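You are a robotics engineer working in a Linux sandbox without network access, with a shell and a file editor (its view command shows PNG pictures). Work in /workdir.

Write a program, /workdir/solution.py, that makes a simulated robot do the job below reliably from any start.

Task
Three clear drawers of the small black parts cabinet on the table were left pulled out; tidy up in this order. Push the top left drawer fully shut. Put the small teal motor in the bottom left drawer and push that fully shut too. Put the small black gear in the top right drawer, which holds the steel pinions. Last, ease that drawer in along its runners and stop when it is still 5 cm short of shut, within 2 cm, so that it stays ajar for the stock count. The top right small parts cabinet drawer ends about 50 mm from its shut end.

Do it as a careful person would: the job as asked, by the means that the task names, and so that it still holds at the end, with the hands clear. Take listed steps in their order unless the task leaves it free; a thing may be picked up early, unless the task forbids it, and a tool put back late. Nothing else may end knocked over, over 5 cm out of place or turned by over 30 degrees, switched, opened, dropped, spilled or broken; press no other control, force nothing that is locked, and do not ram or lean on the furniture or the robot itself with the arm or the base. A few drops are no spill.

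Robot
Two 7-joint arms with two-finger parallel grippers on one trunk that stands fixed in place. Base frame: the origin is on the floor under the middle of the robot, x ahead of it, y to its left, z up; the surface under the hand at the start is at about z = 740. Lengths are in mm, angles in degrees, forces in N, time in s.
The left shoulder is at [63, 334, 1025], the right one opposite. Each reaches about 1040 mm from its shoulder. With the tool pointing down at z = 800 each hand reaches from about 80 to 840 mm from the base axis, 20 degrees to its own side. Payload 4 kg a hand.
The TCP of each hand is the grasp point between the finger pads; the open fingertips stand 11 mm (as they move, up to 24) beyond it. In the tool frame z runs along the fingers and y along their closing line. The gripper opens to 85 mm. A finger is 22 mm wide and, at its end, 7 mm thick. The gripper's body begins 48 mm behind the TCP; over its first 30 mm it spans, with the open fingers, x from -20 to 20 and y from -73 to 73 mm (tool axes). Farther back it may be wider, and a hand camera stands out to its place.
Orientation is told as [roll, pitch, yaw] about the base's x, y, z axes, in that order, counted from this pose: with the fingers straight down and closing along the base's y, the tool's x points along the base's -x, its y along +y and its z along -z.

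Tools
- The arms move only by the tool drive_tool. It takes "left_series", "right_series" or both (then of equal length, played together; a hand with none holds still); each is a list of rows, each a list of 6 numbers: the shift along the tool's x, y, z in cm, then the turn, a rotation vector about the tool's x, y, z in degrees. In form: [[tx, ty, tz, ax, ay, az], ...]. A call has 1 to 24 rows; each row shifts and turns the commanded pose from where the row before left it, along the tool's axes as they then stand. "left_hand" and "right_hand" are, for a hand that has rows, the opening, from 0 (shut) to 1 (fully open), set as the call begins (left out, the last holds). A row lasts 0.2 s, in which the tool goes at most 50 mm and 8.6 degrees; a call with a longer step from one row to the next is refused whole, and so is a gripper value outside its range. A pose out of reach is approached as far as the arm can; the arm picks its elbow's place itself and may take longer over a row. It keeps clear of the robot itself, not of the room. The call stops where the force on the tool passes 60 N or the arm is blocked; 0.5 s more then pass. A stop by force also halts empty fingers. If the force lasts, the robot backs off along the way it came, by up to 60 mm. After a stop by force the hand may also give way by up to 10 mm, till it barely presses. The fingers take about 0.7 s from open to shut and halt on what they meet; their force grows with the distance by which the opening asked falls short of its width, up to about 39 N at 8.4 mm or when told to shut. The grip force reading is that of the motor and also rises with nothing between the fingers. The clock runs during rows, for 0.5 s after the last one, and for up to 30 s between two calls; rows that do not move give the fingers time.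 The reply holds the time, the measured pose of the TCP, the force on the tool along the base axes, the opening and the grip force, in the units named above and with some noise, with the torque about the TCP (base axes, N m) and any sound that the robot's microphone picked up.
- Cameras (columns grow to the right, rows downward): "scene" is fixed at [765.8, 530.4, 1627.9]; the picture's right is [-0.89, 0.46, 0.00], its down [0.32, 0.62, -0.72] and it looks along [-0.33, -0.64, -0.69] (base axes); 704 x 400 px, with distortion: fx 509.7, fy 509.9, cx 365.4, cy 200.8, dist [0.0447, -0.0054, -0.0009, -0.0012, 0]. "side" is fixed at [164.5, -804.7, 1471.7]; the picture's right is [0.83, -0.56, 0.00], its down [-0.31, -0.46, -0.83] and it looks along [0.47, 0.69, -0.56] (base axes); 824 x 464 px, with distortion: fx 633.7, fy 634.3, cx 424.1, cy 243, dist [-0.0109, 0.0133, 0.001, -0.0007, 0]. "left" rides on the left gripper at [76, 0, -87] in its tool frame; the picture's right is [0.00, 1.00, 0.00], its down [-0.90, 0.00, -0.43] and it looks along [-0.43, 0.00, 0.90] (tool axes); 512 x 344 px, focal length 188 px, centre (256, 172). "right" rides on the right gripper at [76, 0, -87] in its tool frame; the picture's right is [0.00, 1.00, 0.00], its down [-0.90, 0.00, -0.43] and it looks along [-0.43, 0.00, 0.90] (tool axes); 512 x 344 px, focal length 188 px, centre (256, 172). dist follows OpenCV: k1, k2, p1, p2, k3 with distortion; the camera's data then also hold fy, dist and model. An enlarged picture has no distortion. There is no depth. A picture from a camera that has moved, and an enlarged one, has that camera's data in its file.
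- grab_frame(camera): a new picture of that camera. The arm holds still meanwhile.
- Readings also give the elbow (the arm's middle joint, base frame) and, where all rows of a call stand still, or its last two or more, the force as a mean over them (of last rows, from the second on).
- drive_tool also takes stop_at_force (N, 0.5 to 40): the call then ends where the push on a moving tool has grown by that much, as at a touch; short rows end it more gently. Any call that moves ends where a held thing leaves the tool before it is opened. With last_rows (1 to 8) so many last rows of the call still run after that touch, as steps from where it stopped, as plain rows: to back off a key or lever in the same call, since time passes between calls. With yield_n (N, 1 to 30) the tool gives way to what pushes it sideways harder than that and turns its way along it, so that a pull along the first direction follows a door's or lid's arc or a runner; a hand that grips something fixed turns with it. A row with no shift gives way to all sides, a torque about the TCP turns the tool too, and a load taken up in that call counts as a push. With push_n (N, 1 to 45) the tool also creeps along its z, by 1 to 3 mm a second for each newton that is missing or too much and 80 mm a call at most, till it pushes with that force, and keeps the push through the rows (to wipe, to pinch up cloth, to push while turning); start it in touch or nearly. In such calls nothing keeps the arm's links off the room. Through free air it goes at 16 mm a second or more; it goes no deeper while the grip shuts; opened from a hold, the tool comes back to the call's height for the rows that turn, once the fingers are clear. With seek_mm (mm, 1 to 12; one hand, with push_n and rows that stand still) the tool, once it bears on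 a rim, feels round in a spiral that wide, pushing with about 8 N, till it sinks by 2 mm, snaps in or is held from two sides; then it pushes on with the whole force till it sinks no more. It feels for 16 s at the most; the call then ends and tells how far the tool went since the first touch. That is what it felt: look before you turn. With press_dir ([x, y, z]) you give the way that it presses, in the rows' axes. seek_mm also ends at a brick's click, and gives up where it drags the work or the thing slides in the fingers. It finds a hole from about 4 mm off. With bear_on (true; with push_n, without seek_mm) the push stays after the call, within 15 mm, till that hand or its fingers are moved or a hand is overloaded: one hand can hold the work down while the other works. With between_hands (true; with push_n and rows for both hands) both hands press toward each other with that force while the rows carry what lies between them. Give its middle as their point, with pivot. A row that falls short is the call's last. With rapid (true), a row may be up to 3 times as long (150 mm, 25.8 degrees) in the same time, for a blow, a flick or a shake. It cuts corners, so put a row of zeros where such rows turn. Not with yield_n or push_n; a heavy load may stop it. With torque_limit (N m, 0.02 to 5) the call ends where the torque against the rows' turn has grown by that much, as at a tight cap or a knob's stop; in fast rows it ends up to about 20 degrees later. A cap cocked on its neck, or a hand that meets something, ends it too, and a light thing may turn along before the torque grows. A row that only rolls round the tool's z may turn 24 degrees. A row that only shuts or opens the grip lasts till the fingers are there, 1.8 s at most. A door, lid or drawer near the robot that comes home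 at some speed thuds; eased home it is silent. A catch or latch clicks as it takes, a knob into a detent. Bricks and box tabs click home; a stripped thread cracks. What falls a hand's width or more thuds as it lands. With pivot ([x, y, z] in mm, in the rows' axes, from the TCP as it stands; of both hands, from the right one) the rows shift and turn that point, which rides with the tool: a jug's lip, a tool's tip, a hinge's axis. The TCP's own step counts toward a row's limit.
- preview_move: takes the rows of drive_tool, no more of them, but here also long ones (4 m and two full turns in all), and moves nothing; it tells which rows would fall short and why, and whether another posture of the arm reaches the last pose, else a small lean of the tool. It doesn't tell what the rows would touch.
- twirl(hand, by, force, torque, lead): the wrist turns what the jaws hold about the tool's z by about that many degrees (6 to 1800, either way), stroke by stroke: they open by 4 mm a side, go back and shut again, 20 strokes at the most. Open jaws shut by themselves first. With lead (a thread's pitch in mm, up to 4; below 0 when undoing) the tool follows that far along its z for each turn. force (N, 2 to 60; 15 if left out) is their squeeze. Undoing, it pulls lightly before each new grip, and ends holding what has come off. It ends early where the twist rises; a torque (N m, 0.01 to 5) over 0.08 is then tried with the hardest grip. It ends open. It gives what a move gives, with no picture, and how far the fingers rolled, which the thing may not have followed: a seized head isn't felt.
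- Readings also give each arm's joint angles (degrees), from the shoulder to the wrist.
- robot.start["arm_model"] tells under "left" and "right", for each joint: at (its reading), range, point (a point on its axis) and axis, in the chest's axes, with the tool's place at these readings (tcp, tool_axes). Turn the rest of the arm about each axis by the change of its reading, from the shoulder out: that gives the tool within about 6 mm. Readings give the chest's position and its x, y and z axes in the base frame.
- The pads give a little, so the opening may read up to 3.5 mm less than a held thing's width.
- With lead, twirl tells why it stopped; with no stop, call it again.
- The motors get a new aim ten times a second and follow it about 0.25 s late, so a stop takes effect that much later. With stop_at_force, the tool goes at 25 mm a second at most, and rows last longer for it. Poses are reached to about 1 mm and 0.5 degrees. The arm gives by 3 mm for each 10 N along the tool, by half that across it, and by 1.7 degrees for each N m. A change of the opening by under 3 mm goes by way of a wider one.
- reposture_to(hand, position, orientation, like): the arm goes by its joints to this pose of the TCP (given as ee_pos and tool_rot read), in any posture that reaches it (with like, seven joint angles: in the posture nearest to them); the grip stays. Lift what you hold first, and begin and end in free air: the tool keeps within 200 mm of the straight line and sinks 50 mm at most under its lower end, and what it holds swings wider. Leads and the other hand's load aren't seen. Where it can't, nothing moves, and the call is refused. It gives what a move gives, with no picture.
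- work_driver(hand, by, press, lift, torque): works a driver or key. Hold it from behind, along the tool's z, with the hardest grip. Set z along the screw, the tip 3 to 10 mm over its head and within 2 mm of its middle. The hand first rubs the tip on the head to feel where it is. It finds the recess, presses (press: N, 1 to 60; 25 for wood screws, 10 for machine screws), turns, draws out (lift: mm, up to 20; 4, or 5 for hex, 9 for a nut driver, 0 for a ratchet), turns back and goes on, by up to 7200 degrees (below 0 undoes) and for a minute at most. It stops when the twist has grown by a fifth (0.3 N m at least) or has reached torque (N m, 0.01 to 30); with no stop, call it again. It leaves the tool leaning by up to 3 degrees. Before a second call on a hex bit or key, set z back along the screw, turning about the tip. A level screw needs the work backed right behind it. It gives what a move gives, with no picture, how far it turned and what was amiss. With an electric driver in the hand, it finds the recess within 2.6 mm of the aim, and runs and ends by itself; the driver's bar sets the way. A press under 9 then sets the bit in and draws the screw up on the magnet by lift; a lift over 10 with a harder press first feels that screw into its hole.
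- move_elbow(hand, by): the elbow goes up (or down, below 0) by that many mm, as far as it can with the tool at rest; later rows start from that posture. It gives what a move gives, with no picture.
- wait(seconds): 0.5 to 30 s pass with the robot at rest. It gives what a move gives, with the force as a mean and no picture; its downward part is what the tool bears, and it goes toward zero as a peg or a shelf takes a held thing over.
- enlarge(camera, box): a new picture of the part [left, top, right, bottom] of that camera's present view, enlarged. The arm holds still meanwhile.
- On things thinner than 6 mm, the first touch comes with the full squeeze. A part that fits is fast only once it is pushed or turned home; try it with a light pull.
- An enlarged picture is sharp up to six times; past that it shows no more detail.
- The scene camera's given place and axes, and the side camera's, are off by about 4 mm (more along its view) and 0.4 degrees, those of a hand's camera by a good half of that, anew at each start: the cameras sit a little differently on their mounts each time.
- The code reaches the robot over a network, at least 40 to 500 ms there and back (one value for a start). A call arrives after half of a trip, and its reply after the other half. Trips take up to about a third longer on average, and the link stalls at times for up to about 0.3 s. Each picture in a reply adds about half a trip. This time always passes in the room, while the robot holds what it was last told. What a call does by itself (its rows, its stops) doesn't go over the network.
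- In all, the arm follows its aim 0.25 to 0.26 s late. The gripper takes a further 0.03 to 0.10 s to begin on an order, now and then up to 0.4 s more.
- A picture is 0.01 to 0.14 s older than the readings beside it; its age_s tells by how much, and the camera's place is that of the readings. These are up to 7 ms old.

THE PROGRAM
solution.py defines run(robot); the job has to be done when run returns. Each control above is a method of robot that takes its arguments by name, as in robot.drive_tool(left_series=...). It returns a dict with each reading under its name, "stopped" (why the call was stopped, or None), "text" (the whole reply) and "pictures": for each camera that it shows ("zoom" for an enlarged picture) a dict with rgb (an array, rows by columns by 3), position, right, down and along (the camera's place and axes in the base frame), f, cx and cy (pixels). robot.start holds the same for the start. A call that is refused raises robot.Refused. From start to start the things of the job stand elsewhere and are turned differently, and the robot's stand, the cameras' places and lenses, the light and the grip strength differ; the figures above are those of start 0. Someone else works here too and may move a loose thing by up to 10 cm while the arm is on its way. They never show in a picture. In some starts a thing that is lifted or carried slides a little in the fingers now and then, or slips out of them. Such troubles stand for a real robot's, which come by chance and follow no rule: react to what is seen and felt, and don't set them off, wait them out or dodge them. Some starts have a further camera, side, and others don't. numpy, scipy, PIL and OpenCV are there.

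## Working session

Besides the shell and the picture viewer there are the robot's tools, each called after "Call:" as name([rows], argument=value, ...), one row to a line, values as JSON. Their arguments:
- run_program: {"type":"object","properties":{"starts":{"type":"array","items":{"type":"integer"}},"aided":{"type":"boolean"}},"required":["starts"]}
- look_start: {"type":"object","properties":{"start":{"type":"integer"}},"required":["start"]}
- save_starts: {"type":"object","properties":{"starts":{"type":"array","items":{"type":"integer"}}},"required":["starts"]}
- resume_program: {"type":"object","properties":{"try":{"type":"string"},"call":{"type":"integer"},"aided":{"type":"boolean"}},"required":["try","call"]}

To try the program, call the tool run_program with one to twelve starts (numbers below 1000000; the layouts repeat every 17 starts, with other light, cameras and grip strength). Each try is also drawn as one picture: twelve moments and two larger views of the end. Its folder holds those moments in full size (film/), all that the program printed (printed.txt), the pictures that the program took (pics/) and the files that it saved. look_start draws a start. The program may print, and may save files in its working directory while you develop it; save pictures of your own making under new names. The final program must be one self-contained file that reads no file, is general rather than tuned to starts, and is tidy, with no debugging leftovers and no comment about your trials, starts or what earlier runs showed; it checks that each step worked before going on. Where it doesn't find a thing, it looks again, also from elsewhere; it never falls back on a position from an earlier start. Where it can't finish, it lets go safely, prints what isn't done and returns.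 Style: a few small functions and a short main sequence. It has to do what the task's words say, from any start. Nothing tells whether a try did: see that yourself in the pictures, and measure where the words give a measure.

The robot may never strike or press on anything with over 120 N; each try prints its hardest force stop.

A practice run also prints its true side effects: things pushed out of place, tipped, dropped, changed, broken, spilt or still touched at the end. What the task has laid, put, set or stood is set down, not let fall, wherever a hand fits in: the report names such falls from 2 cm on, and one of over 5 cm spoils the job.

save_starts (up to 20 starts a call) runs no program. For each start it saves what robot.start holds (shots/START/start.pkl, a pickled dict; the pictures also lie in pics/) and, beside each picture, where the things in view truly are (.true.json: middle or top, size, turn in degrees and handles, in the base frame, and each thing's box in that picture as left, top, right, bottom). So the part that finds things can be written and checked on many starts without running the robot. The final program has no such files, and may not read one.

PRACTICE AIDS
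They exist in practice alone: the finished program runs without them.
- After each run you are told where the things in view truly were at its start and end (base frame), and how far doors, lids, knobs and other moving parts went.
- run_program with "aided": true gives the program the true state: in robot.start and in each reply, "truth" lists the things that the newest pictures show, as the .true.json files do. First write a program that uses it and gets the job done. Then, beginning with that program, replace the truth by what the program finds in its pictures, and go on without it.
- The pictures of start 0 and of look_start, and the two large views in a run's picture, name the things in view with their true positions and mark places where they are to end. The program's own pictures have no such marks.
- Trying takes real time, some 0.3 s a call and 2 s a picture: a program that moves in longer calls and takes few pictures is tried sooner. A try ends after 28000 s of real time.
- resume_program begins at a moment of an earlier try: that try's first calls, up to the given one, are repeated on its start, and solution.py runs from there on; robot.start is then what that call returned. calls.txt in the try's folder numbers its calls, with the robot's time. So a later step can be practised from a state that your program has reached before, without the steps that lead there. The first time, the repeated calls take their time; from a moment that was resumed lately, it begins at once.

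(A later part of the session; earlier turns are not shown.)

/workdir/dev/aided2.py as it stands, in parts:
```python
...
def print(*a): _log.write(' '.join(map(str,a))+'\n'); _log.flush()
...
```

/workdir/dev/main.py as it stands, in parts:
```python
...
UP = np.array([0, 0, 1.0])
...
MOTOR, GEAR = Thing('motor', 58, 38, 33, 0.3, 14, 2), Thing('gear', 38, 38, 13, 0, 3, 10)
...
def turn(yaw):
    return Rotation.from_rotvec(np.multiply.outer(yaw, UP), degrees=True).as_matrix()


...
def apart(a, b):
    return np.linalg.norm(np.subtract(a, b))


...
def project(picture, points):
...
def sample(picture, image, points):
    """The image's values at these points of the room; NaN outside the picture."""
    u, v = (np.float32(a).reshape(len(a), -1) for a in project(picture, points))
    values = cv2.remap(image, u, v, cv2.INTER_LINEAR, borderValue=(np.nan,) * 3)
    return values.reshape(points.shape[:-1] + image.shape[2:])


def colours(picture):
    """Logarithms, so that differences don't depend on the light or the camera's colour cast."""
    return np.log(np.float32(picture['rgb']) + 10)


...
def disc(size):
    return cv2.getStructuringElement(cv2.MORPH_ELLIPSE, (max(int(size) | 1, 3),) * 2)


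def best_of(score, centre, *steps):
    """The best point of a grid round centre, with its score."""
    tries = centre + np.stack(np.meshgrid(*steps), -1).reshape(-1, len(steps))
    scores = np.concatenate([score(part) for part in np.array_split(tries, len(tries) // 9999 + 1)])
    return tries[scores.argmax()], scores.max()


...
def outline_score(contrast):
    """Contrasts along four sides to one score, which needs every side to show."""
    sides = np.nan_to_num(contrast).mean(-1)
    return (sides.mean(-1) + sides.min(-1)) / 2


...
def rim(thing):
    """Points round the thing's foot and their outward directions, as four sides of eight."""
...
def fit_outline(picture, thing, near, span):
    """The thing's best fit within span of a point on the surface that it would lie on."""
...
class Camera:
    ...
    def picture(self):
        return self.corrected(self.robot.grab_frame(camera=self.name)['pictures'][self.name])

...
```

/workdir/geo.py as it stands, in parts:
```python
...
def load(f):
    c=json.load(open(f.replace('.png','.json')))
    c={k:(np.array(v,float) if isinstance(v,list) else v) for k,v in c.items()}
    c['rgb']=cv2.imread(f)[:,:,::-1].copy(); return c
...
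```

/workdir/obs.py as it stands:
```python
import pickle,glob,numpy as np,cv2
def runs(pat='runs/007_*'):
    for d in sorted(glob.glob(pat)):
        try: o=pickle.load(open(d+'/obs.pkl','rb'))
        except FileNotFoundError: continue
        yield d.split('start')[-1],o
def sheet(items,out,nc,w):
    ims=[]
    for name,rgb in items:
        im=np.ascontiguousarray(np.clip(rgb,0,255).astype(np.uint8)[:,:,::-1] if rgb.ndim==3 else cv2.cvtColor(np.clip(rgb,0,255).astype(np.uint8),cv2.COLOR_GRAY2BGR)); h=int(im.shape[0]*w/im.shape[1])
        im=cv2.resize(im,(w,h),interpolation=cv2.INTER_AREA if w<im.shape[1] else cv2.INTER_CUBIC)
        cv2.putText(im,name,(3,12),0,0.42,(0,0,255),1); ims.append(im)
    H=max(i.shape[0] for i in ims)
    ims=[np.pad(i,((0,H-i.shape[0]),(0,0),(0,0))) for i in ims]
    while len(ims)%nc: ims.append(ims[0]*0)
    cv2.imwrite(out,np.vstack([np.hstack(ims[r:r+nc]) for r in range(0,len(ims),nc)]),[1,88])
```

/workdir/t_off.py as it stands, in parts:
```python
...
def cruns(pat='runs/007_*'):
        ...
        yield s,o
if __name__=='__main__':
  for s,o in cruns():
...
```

```bash
cd /workdir && for s in 53 60 51; do echo "== $s"; grep -h "SETBACK\|REFUSED\|left the tool\|thud\|plan_grasp\|find\|recognise" runs/010_start$s/log.txt | cut -c1-190 | head -$((s==51?34:15)); done
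```

```text
== 53
recognise[#49 0.2s] ('motor', 'near', [826.0, -72.0, 752.0], 'no', [869.0, -31.0, 751.5], 1.5, 0.0, ([326.0, 60.0, 756.0], 83.0, 0))
recognise[#51 0.1s] ('motor', 'near', [326.0, 62.0, 740.0], 'YES', [325.5, 59.5, 740.0], -18.0, 0.44, ([326.0, 60.0, 756.0], 83.0, 0))
recognise[#53 0.1s] ('motor', 'near', [326.0, 62.0, 740.0], 'YES', [328.5, 60.5, 740.0], -2.5, 0.4, ([326.0, 60.0, 756.0], 83.0, 0))
recognise[#55 0.1s] ('motor', 'near', [326.0, 51.0, 740.0], 'YES', [323.5, 51.0, 740.0], -7.5, 0.49, ([326.0, 60.0, 756.0], 83.0, 0))
recognise[#57 0.1s] ('motor', 'near', [338.0, 67.0, 740.0], 'YES', [340.5, 66.0, 740.0], -9.0, 0.49, ([326.0, 60.0, 756.0], 83.0, 0))
find[#57 1.4s] ([325.5, 59.5, 740.0], -18.0, ([326.0, 60.0, 756.0], 83.0, 0))
plan_grasp[#58 0.0s] ('right', 'az', -18, 'lean', 20, 'tilt', 28, 'down', [832.3, -77.9, 770.7], 'legs', 5)
recognise[#63 0.1s] ('motor', 'near', [326.0, 60.0, 740.0], 'YES', [331.5, 59.5, 740.0], -5.0, 0.46, ([326.0, 60.0, 756.0], 83.0, 0))
recognise[#67 0.1s] ('motor', 'near', [332.0, 60.0, 740.0], 'YES', [322.5, 62.0, 740.0], -15.0, 0.45, ([326.0, 60.0, 756.0], 83.0, 0))
SETBACK the motor is not where it was
recognise[#78 0.1s] ('motor', 'near', [826.0, -72.0, 752.0], 'no', [873.0, -31.0, 751.5], 15.0, 0.0, ([326.0, 60.0, 756.0], 83.0, 0))
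recognise[#80 0.1s] ('motor', 'near', [326.0, 62.0, 740.0], 'YES', [325.5, 59.5, 740.0], -18.0, 0.44, ([326.0, 60.0, 756.0], 83.0, 0))
recognise[#82 0.1s] ('motor', 'near', [326.0, 62.0, 740.0], 'YES', [321.5, 60.5, 740.0], -1.5, 0.38, ([326.0, 60.0, 756.0], 83.0, 0))
recognise[#84 0.1s] ('motor', 'near', [326.0, 51.0, 740.0], 'YES', [323.5, 51.0, 740.0], -7.5, 0.49, ([326.0, 60.0, 756.0], 83.0, 0))
recognise[#86 0.1s] ('motor', 'near', [338.0, 66.0, 740.0], 'YES', [340.5, 66.0, 740.0], -9.0, 0.49, ([326.0, 60.0, 756.0], 83.0, 0))
== 60
recognise[#50 0.1s] ('motor', 'near', [875.0, -425.0, 752.0], 'no', [844.6, -440.5, 751.5], -90.0, 0.0, ([504.0, -241.0, 756.0], -74.0, 0))
recognise[#53 0.1s] ('motor', 'near', [502.0, -240.0, 740.0], 'YES', [500.5, -238.5, 740.0], 3.0, 0.4, ([504.0, -241.0, 756.0], -74.0, 0))
recognise[#55 0.1s] ('motor', 'near', [504.0, -244.0, 740.0], 'YES', [503.5, -245.0, 740.0], 13.5, 0.57, ([504.0, -241.0, 756.0], -74.0, 0))
recognise[#56 0.1s] ('motor', 'near', [770.0, 569.0, 740.0], 'YES', [767.5, 562.0, 740.0], -23.5, 0.33, ([504.0, -241.0, 756.0], -74.0, 0))
recognise[#57 0.0s] ('motor', 'near', [744.0, 638.0, 740.0], 'no', [735.0, 628.0, 740.0], 2.0, 0.0, ([504.0, -241.0, 756.0], -74.0, 0))
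recognise[#59 0.1s] ('motor', 'near', [514.0, -235.0, 740.0], 'YES', [515.0, -236.5, 740.0], 13.5, 0.56, ([504.0, -241.0, 756.0], -74.0, 0))
recognise[#60 0.1s] ('motor', 'near', [850.0, 432.0, 740.0], 'no', [842.5, 421.5, 740.0], -91.0, 0.0, ([504.0, -241.0, 756.0], -74.0, 0))
recognise[#61 0.1s] ('motor', 'near', [780.0, 527.0, 740.0], 'YES', [776.5, 528.0, 740.0], 62.0, 0.32, ([504.0, -241.0, 756.0], -74.0, 0))
find[#61 2.6s] ([503.5, -245.0, 740.0], 13.5, ([504.0, -241.0, 756.0], -74.0, 0))
plan_grasp[#62 0.0s] ('right', 'az', 14, 'lean', 20, 'tilt', 28, 'down', [881.5, -430.4, 770.7], 'legs', 5)
recognise[#67 0.1s] ('motor', 'near', [504.0, -245.0, 740.0], 'YES', [500.5, -239.5, 740.0], -3.0, 0.3, ([504.0, -241.0, 756.0], -74.0, 0))
recognise[#71 0.1s] ('motor', 'near', [500.0, -240.0, 740.0], 'YES', [509.5, -240.5, 740.0], 17.5, 0.36, ([504.0, -241.0, 756.0], -74.0, 0))
SETBACK the motor is not where it was
recognise[#82 0.1s] ('motor', 'near', [875.0, -425.0, 752.0], 'no', [832.1, -473.0, 751.5], 17.0, 0.0, ([504.0, -241.0, 756.0], -74.0, 0))
recognise[#85 0.1s] ('motor', 'near', [502.0, -240.0, 740.0], 'YES', [500.5, -238.5, 740.0], 3.0, 0.41, ([504.0, -241.0, 756.0], -74.0, 0))
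== 51
recognise[#57 0.1s] ('motor', 'near', [775.0, -224.0, 752.0], 'no', [732.7, -270.0, 751.5], 24.0, 0.0, ([415.0, 153.0, 756.0], -9.0, 0))
recognise[#59 0.1s] ('motor', 'near', [416.0, 156.0, 740.0], 'YES', [414.0, 155.5, 740.0], 81.5, 0.55, ([415.0, 153.0, 756.0], -9.0, 0))
recognise[#62 0.1s] ('motor', 'near', [403.0, 144.0, 740.0], 'YES', [403.5, 142.5, 740.0], -96.0, 0.52, ([415.0, 153.0, 756.0], -9.0, 0))
recognise[#63 0.1s] ('motor', 'near', [652.0, 762.0, 740.0], 'YES', [655.0, 757.0, 740.0], -23.5, 0.32, ([415.0, 153.0, 756.0], -9.0, 0))
recognise[#64 0.1s] ('motor', 'near', [716.0, 602.0, 740.0], 'no', [707.5, 594.0, 740.0], -91.0, 0.0, ([415.0, 153.0, 756.0], -9.0, 0))
recognise[#66 0.1s] ('motor', 'near', [417.0, 148.0, 740.0], 'YES', [416.0, 147.0, 740.0], 82.5, 0.53, ([415.0, 153.0, 756.0], -9.0, 0))
find[#66 1.7s] ([414.0, 155.5, 740.0], 81.5, ([415.0, 153.0, 756.0], -9.0, 0))
plan_grasp[#67 0.0s] ('right', 'az', 82, 'lean', 20, 'tilt', 28, 'down', [781.6, -229.4, 770.7], 'legs', 5)
recognise[#72 0.1s] ('motor', 'near', [414.0, 156.0, 740.0], 'YES', [416.0, 148.5, 740.0], 61.5, 0.31, ([415.0, 153.0, 756.0], -9.0, 0))
recognise[#76 0.1s] ('motor', 'near', [416.0, 148.0, 740.0], 'no', [438.5, 124.5, 740.0], 30.0, 0.0, ([434.0, 79.0, 756.0], -9.0, 0))
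SETBACK the motor is not where it was
recognise[#87 0.1s] ('motor', 'near', [775.0, -224.0, 752.0], 'no', [732.7, -270.0, 751.5], 24.0, 0.0, ([434.0, 79.0, 756.0], -9.0, 0))
recognise[#89 0.1s] ('motor', 'near', [440.0, 78.0, 740.0], 'YES', [433.5, 82.0, 740.0], 82.5, 0.64, ([434.0, 79.0, 756.0], -9.0, 0))
recognise[#92 0.1s] ('motor', 'near', [422.0, 70.0, 740.0], 'YES', [423.0, 69.5, 740.0], -96.0, 0.54, ([434.0, 79.0, 756.0], -9.0, 0))
recognise[#93 0.1s] ('motor', 'near', [656.0, 762.0, 740.0], 'YES', [661.0, 752.5, 740.0], 0.0, 0.28, ([434.0, 79.0, 756.0], -9.0, 0))
recognise[#94 0.1s] ('motor', 'near', [718.0, 596.0, 740.0], 'no', [707.5, 594.0, 740.0], -91.0, 0.0, ([434.0, 79.0, 756.0], -9.0, 0))
recognise[#99 0.1s] ('motor', 'near', [437.0, 82.0, 740.0], 'YES', [434.0, 81.5, 740.0], 80.0, 0.31, ([434.0, 79.0, 756.0], -9.0, 0))
recognise[#100 0.1s] ('motor', 'near', [650.0, 720.0, 740.0], 'YES', [658.0, 747.5, 740.0], 0.0, 0.38, ([434.0, 79.0, 756.0], -9.0, 0))
find[#105 2.5s] ([433.5, 82.0, 740.0], 82.5, ([434.0, 79.0, 756.0], -9.0, 0))
plan_grasp[#106 0.0s] ('right', 'az', 82, 'lean', 20, 'tilt', 28, 'down', [781.6, -229.4, 770.7], 'legs', 5)
recognise[#111 0.1s] ('motor', 'near', [434.0, 82.0, 740.0], 'YES', [434.0, 77.5, 740.0], 81.5, 0.43, ([434.0, 79.0, 756.0], -9.0, 0))
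recognise[#115 0.1s] ('motor', 'near', [434.0, 78.0, 740.0], 'YES', [434.5, 77.5, 740.0], 81.5, 0.44, ([434.0, 79.0, 756.0], -9.0, 0))
SETBACK INJECTED motor 0 (-230, 0, 24)
recognise[#130 0.1s] ('motor', 'near', [775.0, -224.0, 752.0], 'no', [818.2, -251.0, 751.5], 0.0, 0.0, ([605.0, -283.0, 774.0], -100.0, 0))
recognise[#134 0.1s] ('motor', 'near', [588.0, -296.0, 740.0], 'YES', [606.0, -278.5, 740.0], -14.0, 0.35, ([605.0, -283.0, 774.0], -100.0, 0))
recognise[#135 0.1s] ('motor', 'near', [656.0, 762.0, 740.0], 'YES', [654.5, 757.5, 740.0], -19.5, 0.32, ([605.0, -283.0, 774.0], -100.0, 0))
recognise[#136 0.1s] ('motor', 'near', [716.0, 602.0, 740.0], 'no', [707.5, 594.0, 740.0], -91.0, 0.0, ([605.0, -283.0, 774.0], -100.0, 0))
recognise[#138 0.0s] ('motor', 'near', [587.0, -290.0, 740.0], 'no', [597.0, -279.0, 740.0], 13.0, 0.2, ([605.0, -283.0, 774.0], -100.0, 0))
recognise[#142 0.0s] ('motor', 'near', [655.0, 720.0, 740.0], 'YES', [660.0, 707.0, 740.0], 15.0, 0.28, ([605.0, -283.0, 774.0], -100.0, 0))
recognise[#143 0.0s] ('motor', 'near', [602.0, -273.0, 740.0], 'YES', [602.0, -295.5, 740.0], -9.5, 0.48, ([605.0, -283.0, 774.0], -100.0, 0))
recognise[#145 0.0s] ('motor', 'near', [784.0, 567.0, 740.0], 'no', [772.0, 576.0, 740.0], 40.5, 0.0, ([605.0, -283.0, 774.0], -100.0, 0))
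find[#149 2.4s] ([601.1, -287.7, 750.0], -9.5, ([605.0, -283.0, 774.0], -100.0, 0))
plan_grasp[#150 0.0s] ('right', 'az', -9, 'lean', 20, 'tilt', 28, 'down', [781.6, -229.4, 770.7], 'legs', 5)
recognise[#155 0.1s] ('motor', 'near', [601.0, -288.0, 750.0], 'no', [592.1, -300.2, 750.0], -35.5, 0.0, ([605.0, -283.0, 774.0], -100.0, 0))
```

```bash
cd /workdir && for s in 56 52 54; do echo "== $s"; grep -h "SETBACK\|REFUSED\|left the tool\|thud\|plan_grasp\|find\|touch" runs/010_start$s/log.txt | cut -c1-190 | head -44; done
```

```text
== 56
  #31 t=66.7 l feel [812.4, 190.2, 940.4] gap 0.0 j [12, 40, -6, 93, 117, 17, -124] elb 1345 stopped in row 8 (left hand): touch click
find[#56 1.0s] ([355.5, 512.5, 740.0], -36.0, ([364.0, 512.0, 756.0], 53.0, 0))
plan_grasp[#57 0.0s] ('left', 'az', -36, 'lean', 20, 'tilt', 28, 'down', [780.3, 172.6, 770.7], 'legs', 4)
SETBACK the motor is not where it was
find[#84 1.1s] ([327.5, 446.0, 740.0], -33.5, ([335.0, 443.0, 756.0], 51.0, 0))
plan_grasp[#85 0.0s] ('left', 'az', 146, 'lean', 20, 'tilt', 28, 'down', [780.3, 172.6, 770.7], 'legs', 4)
SETBACK INJECTED motor 4 (-220, 100, 100)
find[#124 1.9s] ([591.5, 226.5, 740.0], 2.5, ([594.0, 221.0, 759.0], 86.0, 92))
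plan_grasp[#125 0.0s] ('left', 'az', 3, 'lean', 20, 'tilt', 28, 'down', [780.3, 172.6, 770.7], 'legs', 4)
SETBACK the left hand did not get there (None)
  #143 t=234.1 l feel [596.7, 226.9, 763.2] gap 36.9 j [25, 41, 12, 107, 14, 15, -39] elb 1341 stopped in row 13 (left hand): touch 
find[#171 1.9s] ([586.5, 221.5, 740.0], 9.5, ([590.0, 223.0, 759.0], 100.0, 92))
plan_grasp[#172 0.0s] ('left', 'az', 9, 'lean', 20, 'tilt', 28, 'down', [780.3, 172.6, 770.7], 'legs', 4)
SETBACK the left hand did not get there (None)
  #190 t=302.8 l feel [595.7, 224.0, 763.5] gap 37.1 j [17, 40, 3, 109, 24, 12, -35] elb 1346 stopped in row 13 (left hand): touch 
find[#216 1.6s] ([591.5, 219.5, 740.0], 2.5, ([596.0, 220.0, 759.0], 91.0, 92))
plan_grasp[#217 0.0s] ('left', 'az', 3, 'lean', 20, 'tilt', 28, 'down', [780.3, 172.6, 770.7], 'legs', 4)
SETBACK the left hand did not get there (None)
find[#261 1.5s] ([594.0, 218.0, 740.0], -2.5, ([600.0, 216.0, 759.0], 79.0, 92))
plan_grasp[#262 0.0s] ('left', 'az', -3, 'lean', 20, 'tilt', 28, 'down', [780.3, 172.6, 770.7], 'legs', 4)
SETBACK the left hand did not get there (None)
  #280 t=437.8 l feel [605.6, 214.8, 764.7] gap 37.3 j [6, 41, -8, 107, 17, 12, -6] elb 1342 stopped in row 12 (left hand): touch 
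find[#311 2.2s] ([599.0, 210.5, 740.0], -15.0, ([605.0, 210.0, 759.0], 73.0, 92))
plan_grasp[#312 0.0s] ('left', 'az', -15, 'lean', 20, 'tilt', 28, 'down', [780.3, 172.6, 770.7], 'legs', 4)
SETBACK the left hand did not get there (None)
  #330 t=514.8 l feel [607.7, 210.4, 763.1] gap 37.5 j [10, 41, -3, 107, 6, 12, 4] elb 1339 stopped in row 13 (left hand): touch 
find[#360 2.1s] ([599.5, 209.5, 740.0], -15.0, ([604.0, 208.0, 759.0], 71.0, 92))
plan_grasp[#361 0.0s] ('left', 'az', -15, 'lean', 20, 'tilt', 28, 'down', [780.3, 172.6, 770.7], 'legs', 4)
SETBACK the left hand did not get there (None)
  #379 t=590.1 l feel [609.0, 208.8, 764.4] gap 37.2 j [5, 42, -8, 106, 7, 13, 12] elb 1340 stopped in row 13 (left hand): touch 
SETBACK the motor is not in the bottom left drawer (the left hand did not get there (None))
== 52
  #31 t=63.3 r feel [913.7, -12.6, 942.3] gap 0.0 j [28, 60, -2, 49, 55, 31, -67] elb 1233 stopped in row 11 (right hand): touch click
find[#55 1.1s] ([459.5, 238.5, 740.0], -1.0, ([460.0, 239.0, 756.0], 89.0, 0))
plan_grasp[#56 0.0s] ('left', 'az', -1, 'lean', 26, 'tilt', 34, 'down', [881.2, -29.7, 771.7], 'legs', 5)
SETBACK INJECTED motor 1 (-250, 92, 3)
find[#87 1.1s] ([673.0, 10.0, 740.0], -7.5, ([678.0, 11.0, 756.0], 80.0, 0))
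plan_grasp[#88 0.0s] ('left', 'az', -7, 'lean', 26, 'tilt', 34, 'down', [881.2, -29.7, 771.7], 'legs', 5)
  #95 t=150.9 l feel [686.4, 9.2, 768.9] gap 63.9 j [32, 53, 0, 80, 23, 25, -41] elb 1279 stopped in row 14 (left hand): touch 
  #103 t=165.1 l feel [882.4, -29.3, 785.9] gap 37.1 j [22, 76, -16, 28, 24, 44, -16] elb 1130 stopped in row 11 (left hand): touch 
  #123 t=201.6 r feel [912.2, -23.7, 785.5] gap 0.3 j [30, 72, 6, 54, 74, 20, -96] elb 1156 stopped in row 9 (right hand): touch click
find[#157 1.9s] ([578.5, 50.0, 740.0], -5.0, ([578.0, 51.0, 746.0], -109.0, 0))
plan_grasp[#158 0.2s] ('right', 'az', 37, 'lean', 25, 'tilt', 33, 'down', [907.6, -150.6, 915.2], 'legs', 5)
SETBACK INJECTED gear 1 (-352, 0, 2)
find[#199 2.1s] ([576.5, -81.0, 740.0], 1.0, ([576.0, -80.0, 746.0], -156.0, 0))
plan_grasp[#200 0.2s] ('right', 'az', -4, 'lean', 25, 'tilt', 33, 'down', [909.5, -147.8, 915.3], 'legs', 5)
  #215 t=304.9 r feel [904.4, -148.4, 932.0] gap 39.0 j [16, 66, -8, 22, 22, 63, -16] elb 1198 stopped in row 13 (right hand): touch 
== 54
  #31 t=61.6 r feel [763.2, -63.5, 941.3] gap 0.0 j [32, 41, 0, 92, 96, 26, -116] elb 1345 stopped in row 10 (right hand): touch click
find[#66 1.9s] ([385.0, 261.0, 740.0], 6.0, ([382.0, 259.0, 756.0], -80.0, 0))
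plan_grasp[#67 0.0s] ('left', 'az', -174, 'lean', 20, 'tilt', 28, 'down', [732.0, -79.9, 770.7], 'legs', 5)
  #81 t=131.4 l grip [487.9, -36.7, 869.3] gap 50.0 j [75, 37, 43, 98, -24, 37, -14] elb 1356  thud
SETBACK INJECTED motor 3 (-300, 97, 110)
find[#101 1.2s] ([470.5, -30.0, 740.0], -13.0, ([475.0, -33.0, 756.0], 78.0, 0))
plan_grasp[#102 0.0s] ('right', 'az', -13, 'lean', 20, 'tilt', 28, 'down', [732.0, -79.9, 770.7], 'legs', 5)
SETBACK the motor is not where it was
find[#130 1.1s] ([416.5, -3.0, 740.0], -6.0, ([422.0, -4.0, 756.0], 78.0, 0))
plan_grasp[#131 0.0s] ('right', 'az', -6, 'lean', 20, 'tilt', 28, 'down', [732.0, -79.9, 770.7], 'legs', 5)
  #146 t=203.0 r feel [732.0, -81.2, 776.6] gap 37.7 j [25, 57, -8, 70, 43, 42, -77] elb 1254 stopped in row 16 (right hand): touch 
  #166 t=239.7 r feel [761.6, -74.3, 784.6] gap 0.2 j [27, 57, -6, 95, 129, 36, -149] elb 1252 stopped in row 10 (right hand): touch click
find[#200 2.1s] ([344.5, 27.0, 740.0], 1.0, ([346.0, 26.0, 746.0], 30.0, 0))
plan_grasp[#201 0.0s] ('right', 'az', 52, 'lean', 16, 'tilt', 24, 'down', [757.7, -201.0, 913.8], 'legs', 5)
  #214 t=294.7 r grip [389.5, -147.3, 859.2] gap 50.9 j [48, 16, 10, 126, 18, 28, -64] elb 1429  thud
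SETBACK INJECTED gear 3 (-390, -17, 112)
find[#241 2.2s] ([387.0, -152.0, 740.0], -4.0, ([389.0, -152.0, 746.0], -47.0, 0))
plan_grasp[#242 0.0s] ('right', 'az', -1, 'lean', 16, 'tilt', 24, 'down', [758.7, -198.1, 913.9], 'legs', 5)
  #257 t=338.9 r feel [752.5, -197.7, 929.0] gap 39.4 j [10, 43, -10, 67, 21, 50, -21] elb 1334 stopped in row 13 (right hand): touch 
```

```bash
cd /workdir && cat > recs.py <<'E'
from t_off import *
TH={'motor':MOTOR,'gear':GEAR}
def recs(pat):
    for f in sorted(glob.glob(pat+'/rec.pkl')):
        with open(f,'rb') as h:
            while True:
                try: p,n,near,span,t=pickle.load(h)
                except EOFError: break
                yield f.split('/')[1],p,TH[n],near,span,t
def draw(p,th,foot,yaw,im=None,col=(255,0,0)):
    im=p['rgb'].copy() if im is None else im
    e,o=rim(th); ax=turn(yaw).T; pts=e@ax+foot; out=o@ax
    pts[...,2]+=th.height*(np.sum(out*(p['position']-pts),-1)<0)
    u,v=project(p,pts.reshape(-1,3))
    for a,b in zip(u,v): cv2.circle(im,(int(a),int(b)),max(2,im.shape[1]//160),col,-1)
    return im
E
cat > t_m1.py <<'E'
from recs import *
items=[];seen=set()
for run,p,th,near,span,t in recs('runs/010_*'):
    if th==MOTOR and span==25 and t and apart(near[:2],t[0][:2])<30 and apart(p['position'],near)<330:
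        key=(run,round(t[0][0]/20),round(t[0][1]/20),round(p['position'][2]/40))
        if key in seen: continue
        seen.add(key)
        f=fit_outline(p,th,near,span)
        items.append((f'{run[-2:]} e{apart(f.foot[:2],t[0][:2]):.0f} y{(f.yaw-t[1])%180-90:.0f} c{f.clarity:.2f}',draw(p,th,f.foot,f.yaw)))
print(len(items),items[0][1].shape); sheet(items[:30],'v/m1.jpg',6,250)
E
python t_m1.py
```

```text
24 (344, 512, 3)
```

View /workdir/v/m1.jpg

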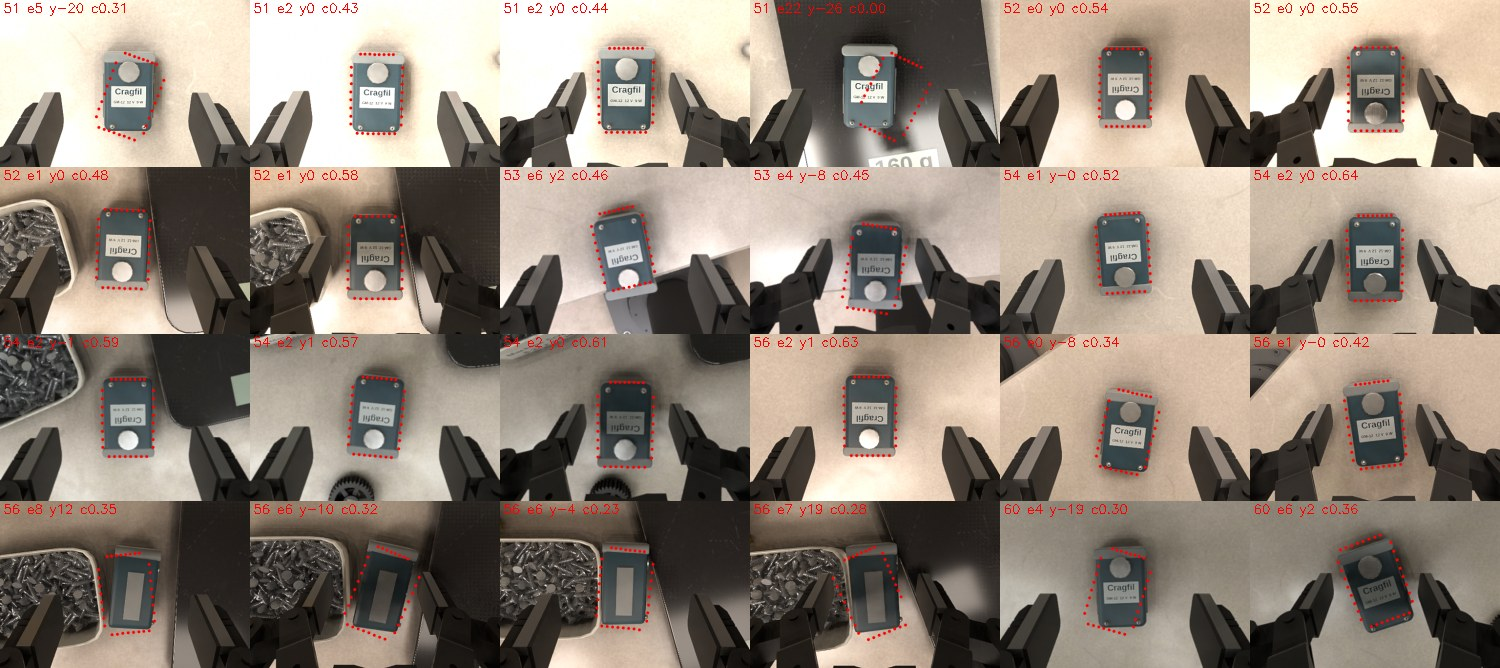

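```bash
cd /workdir && cat > t_m2.py <<'E'
from recs import *
import main
D=[]
for run,p,th,near,span,t in recs('runs/010_*'):
    if th==MOTOR and span==25 and t and apart(near[:2],t[0][:2])<30:
        key=(run,round(t[0][0]/20),round(t[0][1]/20),*np.round(p['position']/40))
        if key in [d[0] for d in D]: continue
        D.append((key,p,np.array([*near[:2],t[0][2]-(16 if t[2]<45 else 19)]),t))
for s,o in cruns():
    for b in o['obs']:
        if b['tag'] in('zlook spare motor','zhover spare motor','zdown spare motor'):
            t=b['truth']['spare motor']
            if t['centre'][2]<760: D.append(((s,b['tag']),b['pic'],np.array([*t['centre'][:2],740.])+[6,-5,0],(t['centre'],t['yaw'],t['tilt'])))
pickle.dump(D,open('mdata.pkl','wb')); print(len(D))
items=[]
for k,p,near,t in D[::max(1,len(D)//24)][:24]:
    im=cv2.GaussianBlur(colours(p),(0,0),1.5); m=im[...,2]-im[...,0]; m-=np.median(m)
    items.append((str(k[0])[-2:],np.clip(m*250+60,0,255)))
sheet(items,'v/m2.jpg',6,250)
E
python t_m2.py
```

```text
110
```

View /workdir/v/m2.jpg

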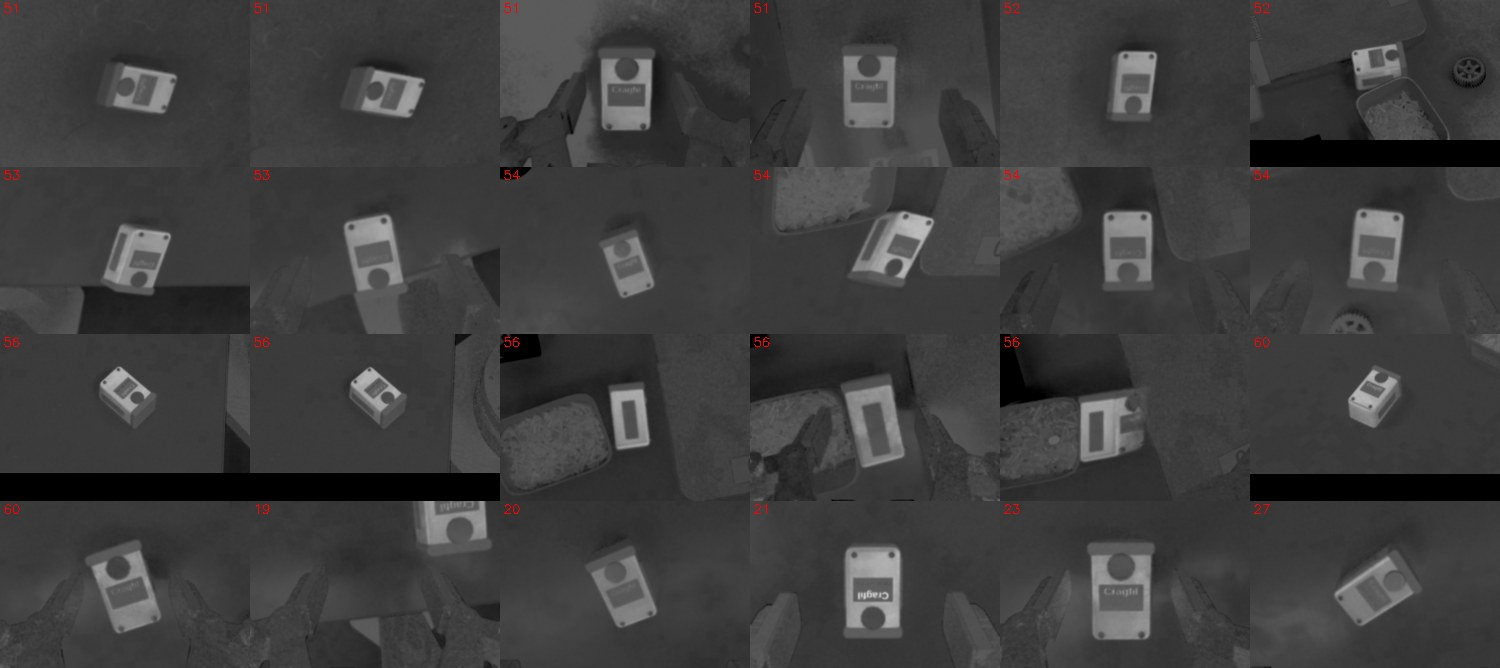

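```bash
cd /workdir && cat > t_m3.py <<'E'
from recs import *
D=[d for d in pickle.load(open('mdata.pkl','rb')) if d[0][0]!='19']
def fit(picture, thing, near, span, w=0, close=0, bands=(3.5,2), clip=(-0.3,0.9), gain=2.5):
    ppm = picture['f'] / apart(near, picture['position'])
    image = cv2.GaussianBlur(colours(picture), (0, 0), max(0.7 * ppm, 0.5))
    shades = np.ascontiguousarray(w*image[...,0]+gain*(image[...,0]-image[...,2]))
    if close: shades=cv2.morphologyEx(shades,cv2.MORPH_OPEN,disc(close*ppm))
    edge, outward = rim(thing)
    def score(tries, band):
        axes = turn(tries[:, 2]).swapaxes(1, 2)[:, None]
        points, out = edge @ axes + (tries * [1, 1, 0] + near[2] * UP)[:, None, None], outward @ axes
        points[..., 2] += thing.height * (np.sum(out * (picture['position'] - points), -1) < 0)
        outside, inside = (sample(picture, shades, points + b * out) for b in (band, -band))
        return outline_score(np.clip(outside - inside, *clip))
    wide, fine = np.arange(-span, span + 1, 2.5), np.arange(-3, 3.1, 0.5)
    f, _ = best_of(lambda t: score(t, bands[0]), near * [1, 1, 0], wide, wide, np.arange(-90, 90, 7.5))
    return best_of(lambda t: score(t, bands[1]), f, fine, fine, 2 * fine)
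def ev(th,**k):
    R=[]
    for key,p,near,t in D:
        f,c=fit(p,th,near,25,**k); e=turn(-t[1]-90)[:2,:2]@(f[:2]-t[0][:2])
        R.append((*e,(f[2]-t[1])%180-90,c,apart(p['position'],near)<330))
    R=np.array(R); n=R[:,4]>0
    print(th[1:4],k)
    for name,Q in (('near',R[n]),('far',R[~n])):
        print('   ',name,len(Q),'along',np.percentile(Q[:,0],[0,10,50,90,100]).round(1),'cross',np.percentile(abs(Q[:,1]),[50,90,100]).round(1),'yaw',np.percentile(abs(Q[:,2]),[50,90,100]).round(1),'clar',np.percentile(Q[:,3],[0,10,50]).round(2))
    return R
if __name__=='__main__':
  ev(MOTOR,w=1,gain=1.5)
  for L,W,H in ((54,36,32),(54,34,32),(52,34,31)):
    for k in (dict(),dict(close=20)):
        ev(MOTOR._replace(length=L,width=W,height=H),**k)
E
python t_m3.py
```

```text
(58, 38, 33) {'w': 1, 'gain': 1.5}
    near 59 along [-11.8  -3.8   1.2   5.5  16.8] cross [ 0.8  3.5 18.6] yaw [ 2.  19.7 89.5] clar [0.21 0.28 0.38]
    far 45 along [-24.4  -9.5   1.6   7.9  23.9] cross [ 1.4  9.6 32.6] yaw [ 2.5 15.1 86.5] clar [0.22 0.31 0.45]
(54, 36, 32) {}
    near 59 along [-4.4 -3.5 -0.4  4.1  6.7] cross [0.5 1.3 3.7] yaw [ 1.   2.5 10.5] clar [0.19 0.3  0.41]
    far 45 along [-27.3 -10.6  -1.6   6.8   9.5] cross [ 1.8  9.3 25. ] yaw [ 1.   5.3 54. ] clar [0.2  0.27 0.37]
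(54, 36, 32) {'close': 20}
    near 59 along [-5.6 -4.1 -1.4  4.4  7.1] cross [0.6 1.4 2.2] yaw [0.5 3.5 6.5] clar [0.2  0.28 0.39]
    far 45 along [-28.2  -8.4  -1.5   5.7   9.8] cross [ 1.8  9.7 26.1] yaw [ 1.5  6.  54. ] clar [0.2  0.26 0.37]
(54, 34, 32) {}
    near 59 along [-4.4 -3.5  0.6  5.1  6.8] cross [0.8 1.6 1.9] yaw [0.5 2.1 9.5] clar [0.22 0.31 0.39]
    far 45 along [-27.2  -8.6  -1.6   6.5   9.8] cross [ 1.8  9.2 24.4] yaw [ 1.   9.1 54. ] clar [0.21 0.27 0.37]
(54, 34, 32) {'close': 20}
    near 59 along [-5.6 -4.4 -1.8  4.2  6.7] cross [0.7 1.2 2. ] yaw [ 0.5  2.1 10. ] clar [0.21 0.29 0.39]
    far 45 along [-28.2  -8.3  -1.4   5.7   8.1] cross [ 1.9  9.2 24.2] yaw [ 1.  12.3 54. ] clar [0.21 0.26 0.38]
(52, 34, 31) {}
    near 59 along [-7.1 -4.9 -1.9  5.6  7.1] cross [0.7 1.7 2.9] yaw [ 1.   3.2 10. ] clar [0.27 0.31 0.38]
    far 45 along [-27.1  -9.9  -2.5   6.3   9.9] cross [ 2.5  9.3 18.7] yaw [ 1.5 36.4 60. ] clar [0.19 0.24 0.34]
(52, 34, 31) {'close': 20}
    near 59 along [-7.2 -5.5 -2.9  3.8  7.1] cross [0.7 1.5 3.2] yaw [0.5 3.  9.5] clar [0.25 0.31 0.43]
    far 45 along [-27.5 -10.6  -2.3   6.1   8.4] cross [ 2.3  9.1 18.7] yaw [ 1. 36. 65.] clar [0.19 0.24 0.38]
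```

```bash
cd /workdir && cat > t_m4.py <<'E'
from t_m3 import *
th=MOTOR._replace(length=54,width=35,height=32)
R=ev(th); items=[]
for (key,p,near,t),r in zip(D,R):
    if abs(r[0])>9 or abs(r[1])>7 or abs(r[2])>5 or r[3]<0.25:
        f,c=fit(p,th,near,25)
        items.append((f'{key[0][-2:]} {r[0]:.0f},{r[1]:.0f} y{r[2]:.0f} c{c:.2f}',draw(p,th,np.array([*f[:2],near[2]]),f[2])))
sheet(items[:24],'v/m3.jpg',6,250)
E
python t_m4.py
```

```text
(54, 35, 32) {}
    near 59 along [-4.8 -3.5 -0.4  4.2  6.8] cross [0.6 1.3 1.9] yaw [0.5 2.5 9.5] clar [0.21 0.3  0.41]
    far 45 along [-27.2 -10.6  -1.5   6.9   9.6] cross [ 1.7  9.3 24.5] yaw [ 1.   4.6 54. ] clar [0.21 0.28 0.38]
```

View /workdir/v/m3.jpg

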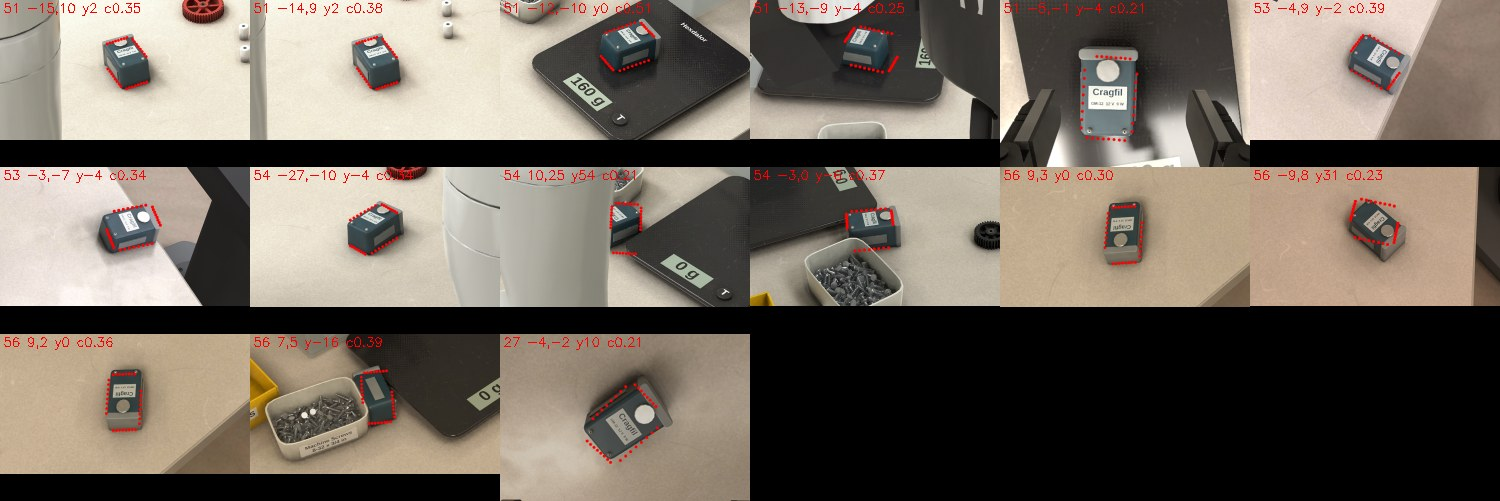

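```bash
cd /workdir && sed -n '/plan_grasp\[#125/,/#147/p' runs/010_start56/log.txt | cut -c1-200; sed -n '/plan_grasp\[#217/,/#240/p' runs/010_start56/log.txt | cut -c1-200; grep preview runs/010_start56/log.txt | cut -c1-250 | head
```

```text
plan_grasp[#125 0.0s] ('left', 'az', 3, 'lean', 20, 'tilt', 28, 'down', [780.3, 172.6, 770.7], 'legs', 4)
  #126 t=202.8 l go [598.7, 226.6, 976.9] gap 85.0 j [11, 22, -5, 92, 10, 48, -23] elb 1415  
  #127 t=204.1 l grip [598.8, 226.6, 976.7] gap 64.1 j [11, 21, -5, 93, 10, 48, -23] elb 1420  
  #128 t=205.7 l go [598.4, 226.2, 830.6] gap 64.1 j [14, 33, 0, 105, 15, 23, -29] elb 1379  
recognise[#130 0.1s] ('motor', 'near', [592.0, 226.0, 740.0], 'YES', [588.0, 225.5, 740.0], 8.5, 0.35, ([594.0, 221.0, 759.0], 86.0, 92))
  #131 t=207.7 l go [596.8, 226.8, 814.2] gap 64.1 j [19, 35, 4, 106, 14, 22, -36] elb 1369  
  #132 t=211.4 l feel [596.7, 226.4, 758.6] gap 64.1 j [21, 42, 8, 108, 15, 13, -38] elb 1339  
recognise[#134 0.1s] ('motor', 'near', [588.0, 226.0, 740.0], 'YES', [588.0, 221.0, 740.0], -13.5, 0.32, ([594.0, 221.0, 759.0], 86.0, 92))
  #135 t=218.0 l grip [596.3, 227.7, 760.7] gap 38.0 j [23, 41, 10, 107, 15, 14, -39] elb 1337  
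  #136 t=219.8 l go [596.4, 228.7, 837.2] gap 37.1 j [18, 32, 4, 105, 13, 25, -34] elb 1378  
  #137 t=221.4 l go [619.6, 225.9, 851.6] gap 37.1 j [-5, 32, -17, 109, 18, 13, -6] elb 1382  
  #138 t=223.3 l go [772.7, 176.8, 845.2] gap 37.9 j [2, 50, -17, 73, 18, 33, -6] elb 1300  
  #139 t=224.9 l go [784.1, 172.3, 826.6] gap 41.6 j [5, 51, -13, 75, 20, 26, -9] elb 1292  
SETBACK the left hand did not get there (None)
  #140 t=226.0 l go [777.7, 176.4, 834.5] gap 37.4 j [1, 51, -19, 72, 18, 33, -4] elb 1292  
  #141 t=228.2 l go [622.5, 227.5, 848.0] gap 36.9 j [-8, 33, -20, 108, 18, 13, -3] elb 1376  
  #142 t=230.6 l go [594.6, 228.3, 786.4] gap 36.9 j [23, 38, 9, 107, 14, 18, -38] elb 1356  
  #143 t=234.1 l feel [596.7, 226.9, 763.2] gap 36.9 j [25, 41, 12, 107, 14, 15, -39] elb 1341 stopped in row 13 (left hand): touch 
  #144 t=235.2 l grip [596.3, 227.2, 763.6] gap 43.6 j [24, 41, 10, 107, 14, 15, -39] elb 1342  
  #145 t=236.7 l go [592.1, 228.6, 786.2] gap 43.6 j [22, 38, 9, 107, 14, 18, -37] elb 1357  
  #146 t=239.0 l go [594.0, 228.6, 1131.0] gap 43.6 j [19, 17, 4, 70, 8, 75, -25] elb 1427  
  #147 t=240.4 l grip [594.3, 228.5, 1130.8] gap 85.2 j [19, 17, 4, 70, 8, 75, -25] elb 1425  
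plan_grasp[#217 0.0s] ('left', 'az', 3, 'lean', 20, 'tilt', 28, 'down', [780.3, 172.6, 770.7], 'legs', 4)
  #218 t=341.2 l go [600.3, 218.6, 978.0] gap 84.8 j [11, 22, -6, 92, 11, 48, -24] elb 1416  
  #219 t=343.1 l grip [600.4, 217.1, 976.9] gap 63.7 j [11, 22, -6, 92, 11, 48, -25] elb 1416  
  #220 t=344.8 l go [600.0, 220.2, 832.2] gap 63.7 j [14, 33, -1, 105, 16, 24, -31] elb 1375  
recognise[#222 0.1s] ('motor', 'near', [592.0, 220.0, 740.0], 'YES', [591.5, 220.0, 740.0], -11.5, 0.33, ([596.0, 220.0, 759.0], 91.0, 92))
  #223 t=346.9 l go [599.1, 217.8, 814.2] gap 63.7 j [5, 35, -10, 106, 18, 20, -17] elb 1366  
  #224 t=350.6 l feel [598.6, 219.9, 757.9] gap 63.7 j [8, 42, -6, 108, 20, 11, -18] elb 1342  
recognise[#226 0.1s] ('motor', 'near', [592.0, 220.0, 740.0], 'YES', [591.5, 222.5, 740.0], -16.5, 0.38, ([596.0, 220.0, 759.0], 91.0, 92))
  #227 t=357.2 l grip [600.1, 220.2, 760.6] gap 37.9 j [9, 41, -4, 108, 20, 12, -19] elb 1344  
  #228 t=359.0 l go [598.6, 221.0, 836.3] gap 37.5 j [2, 33, -13, 105, 16, 23, -14] elb 1379  
  #229 t=360.2 l go [619.0, 227.1, 850.9] gap 37.5 j [-5, 32, -17, 109, 19, 12, -7] elb 1380  
  #230 t=362.2 l go [774.9, 175.9, 846.5] gap 37.5 j [2, 49, -16, 73, 17, 32, -5] elb 1299  
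  #231 t=363.7 l go [783.9, 172.2, 828.1] gap 41.1 j [5, 51, -13, 75, 19, 27, -8] elb 1293  
SETBACK the left hand did not get there (None)
  #232 t=364.9 l go [777.5, 176.3, 835.1] gap 37.7 j [1, 51, -18, 73, 17, 32, -3] elb 1291  
  #233 t=367.0 l go [620.7, 228.2, 845.9] gap 37.0 j [-8, 34, -20, 108, 16, 13, -2] elb 1376  
  #234 t=368.8 l go [601.4, 220.7, 784.3] gap 37.0 j [7, 39, -7, 107, 19, 15, -18] elb 1354  
  #235 t=371.9 l feel [599.8, 219.1, 764.5] gap 37.0 j [11, 40, -2, 109, 20, 11, -20] elb 1346  
  #236 t=373.1 l grip [598.4, 219.7, 762.8] gap 43.7 j [9, 41, -4, 108, 20, 12, -19] elb 1342  
  #237 t=374.3 l go [600.7, 220.5, 784.0] gap 43.7 j [8, 38, -6, 107, 19, 15, -18] elb 1356  
  #238 t=376.6 l go [602.4, 222.1, 1129.6] gap 43.7 j [1, 18, -16, 69, 8, 73, -5] elb 1430  
  #239 t=378.0 l grip [602.7, 221.9, 1129.4] gap 85.2 j [1, 18, -16, 69, 8, 73, -5] elb 1430  
  #240 t=380.8 l park [379.7, 369.9, 1227.5] gap 85.2 j [-11, 4, -4, 64, 0, 112, 7] elb 1444  
```

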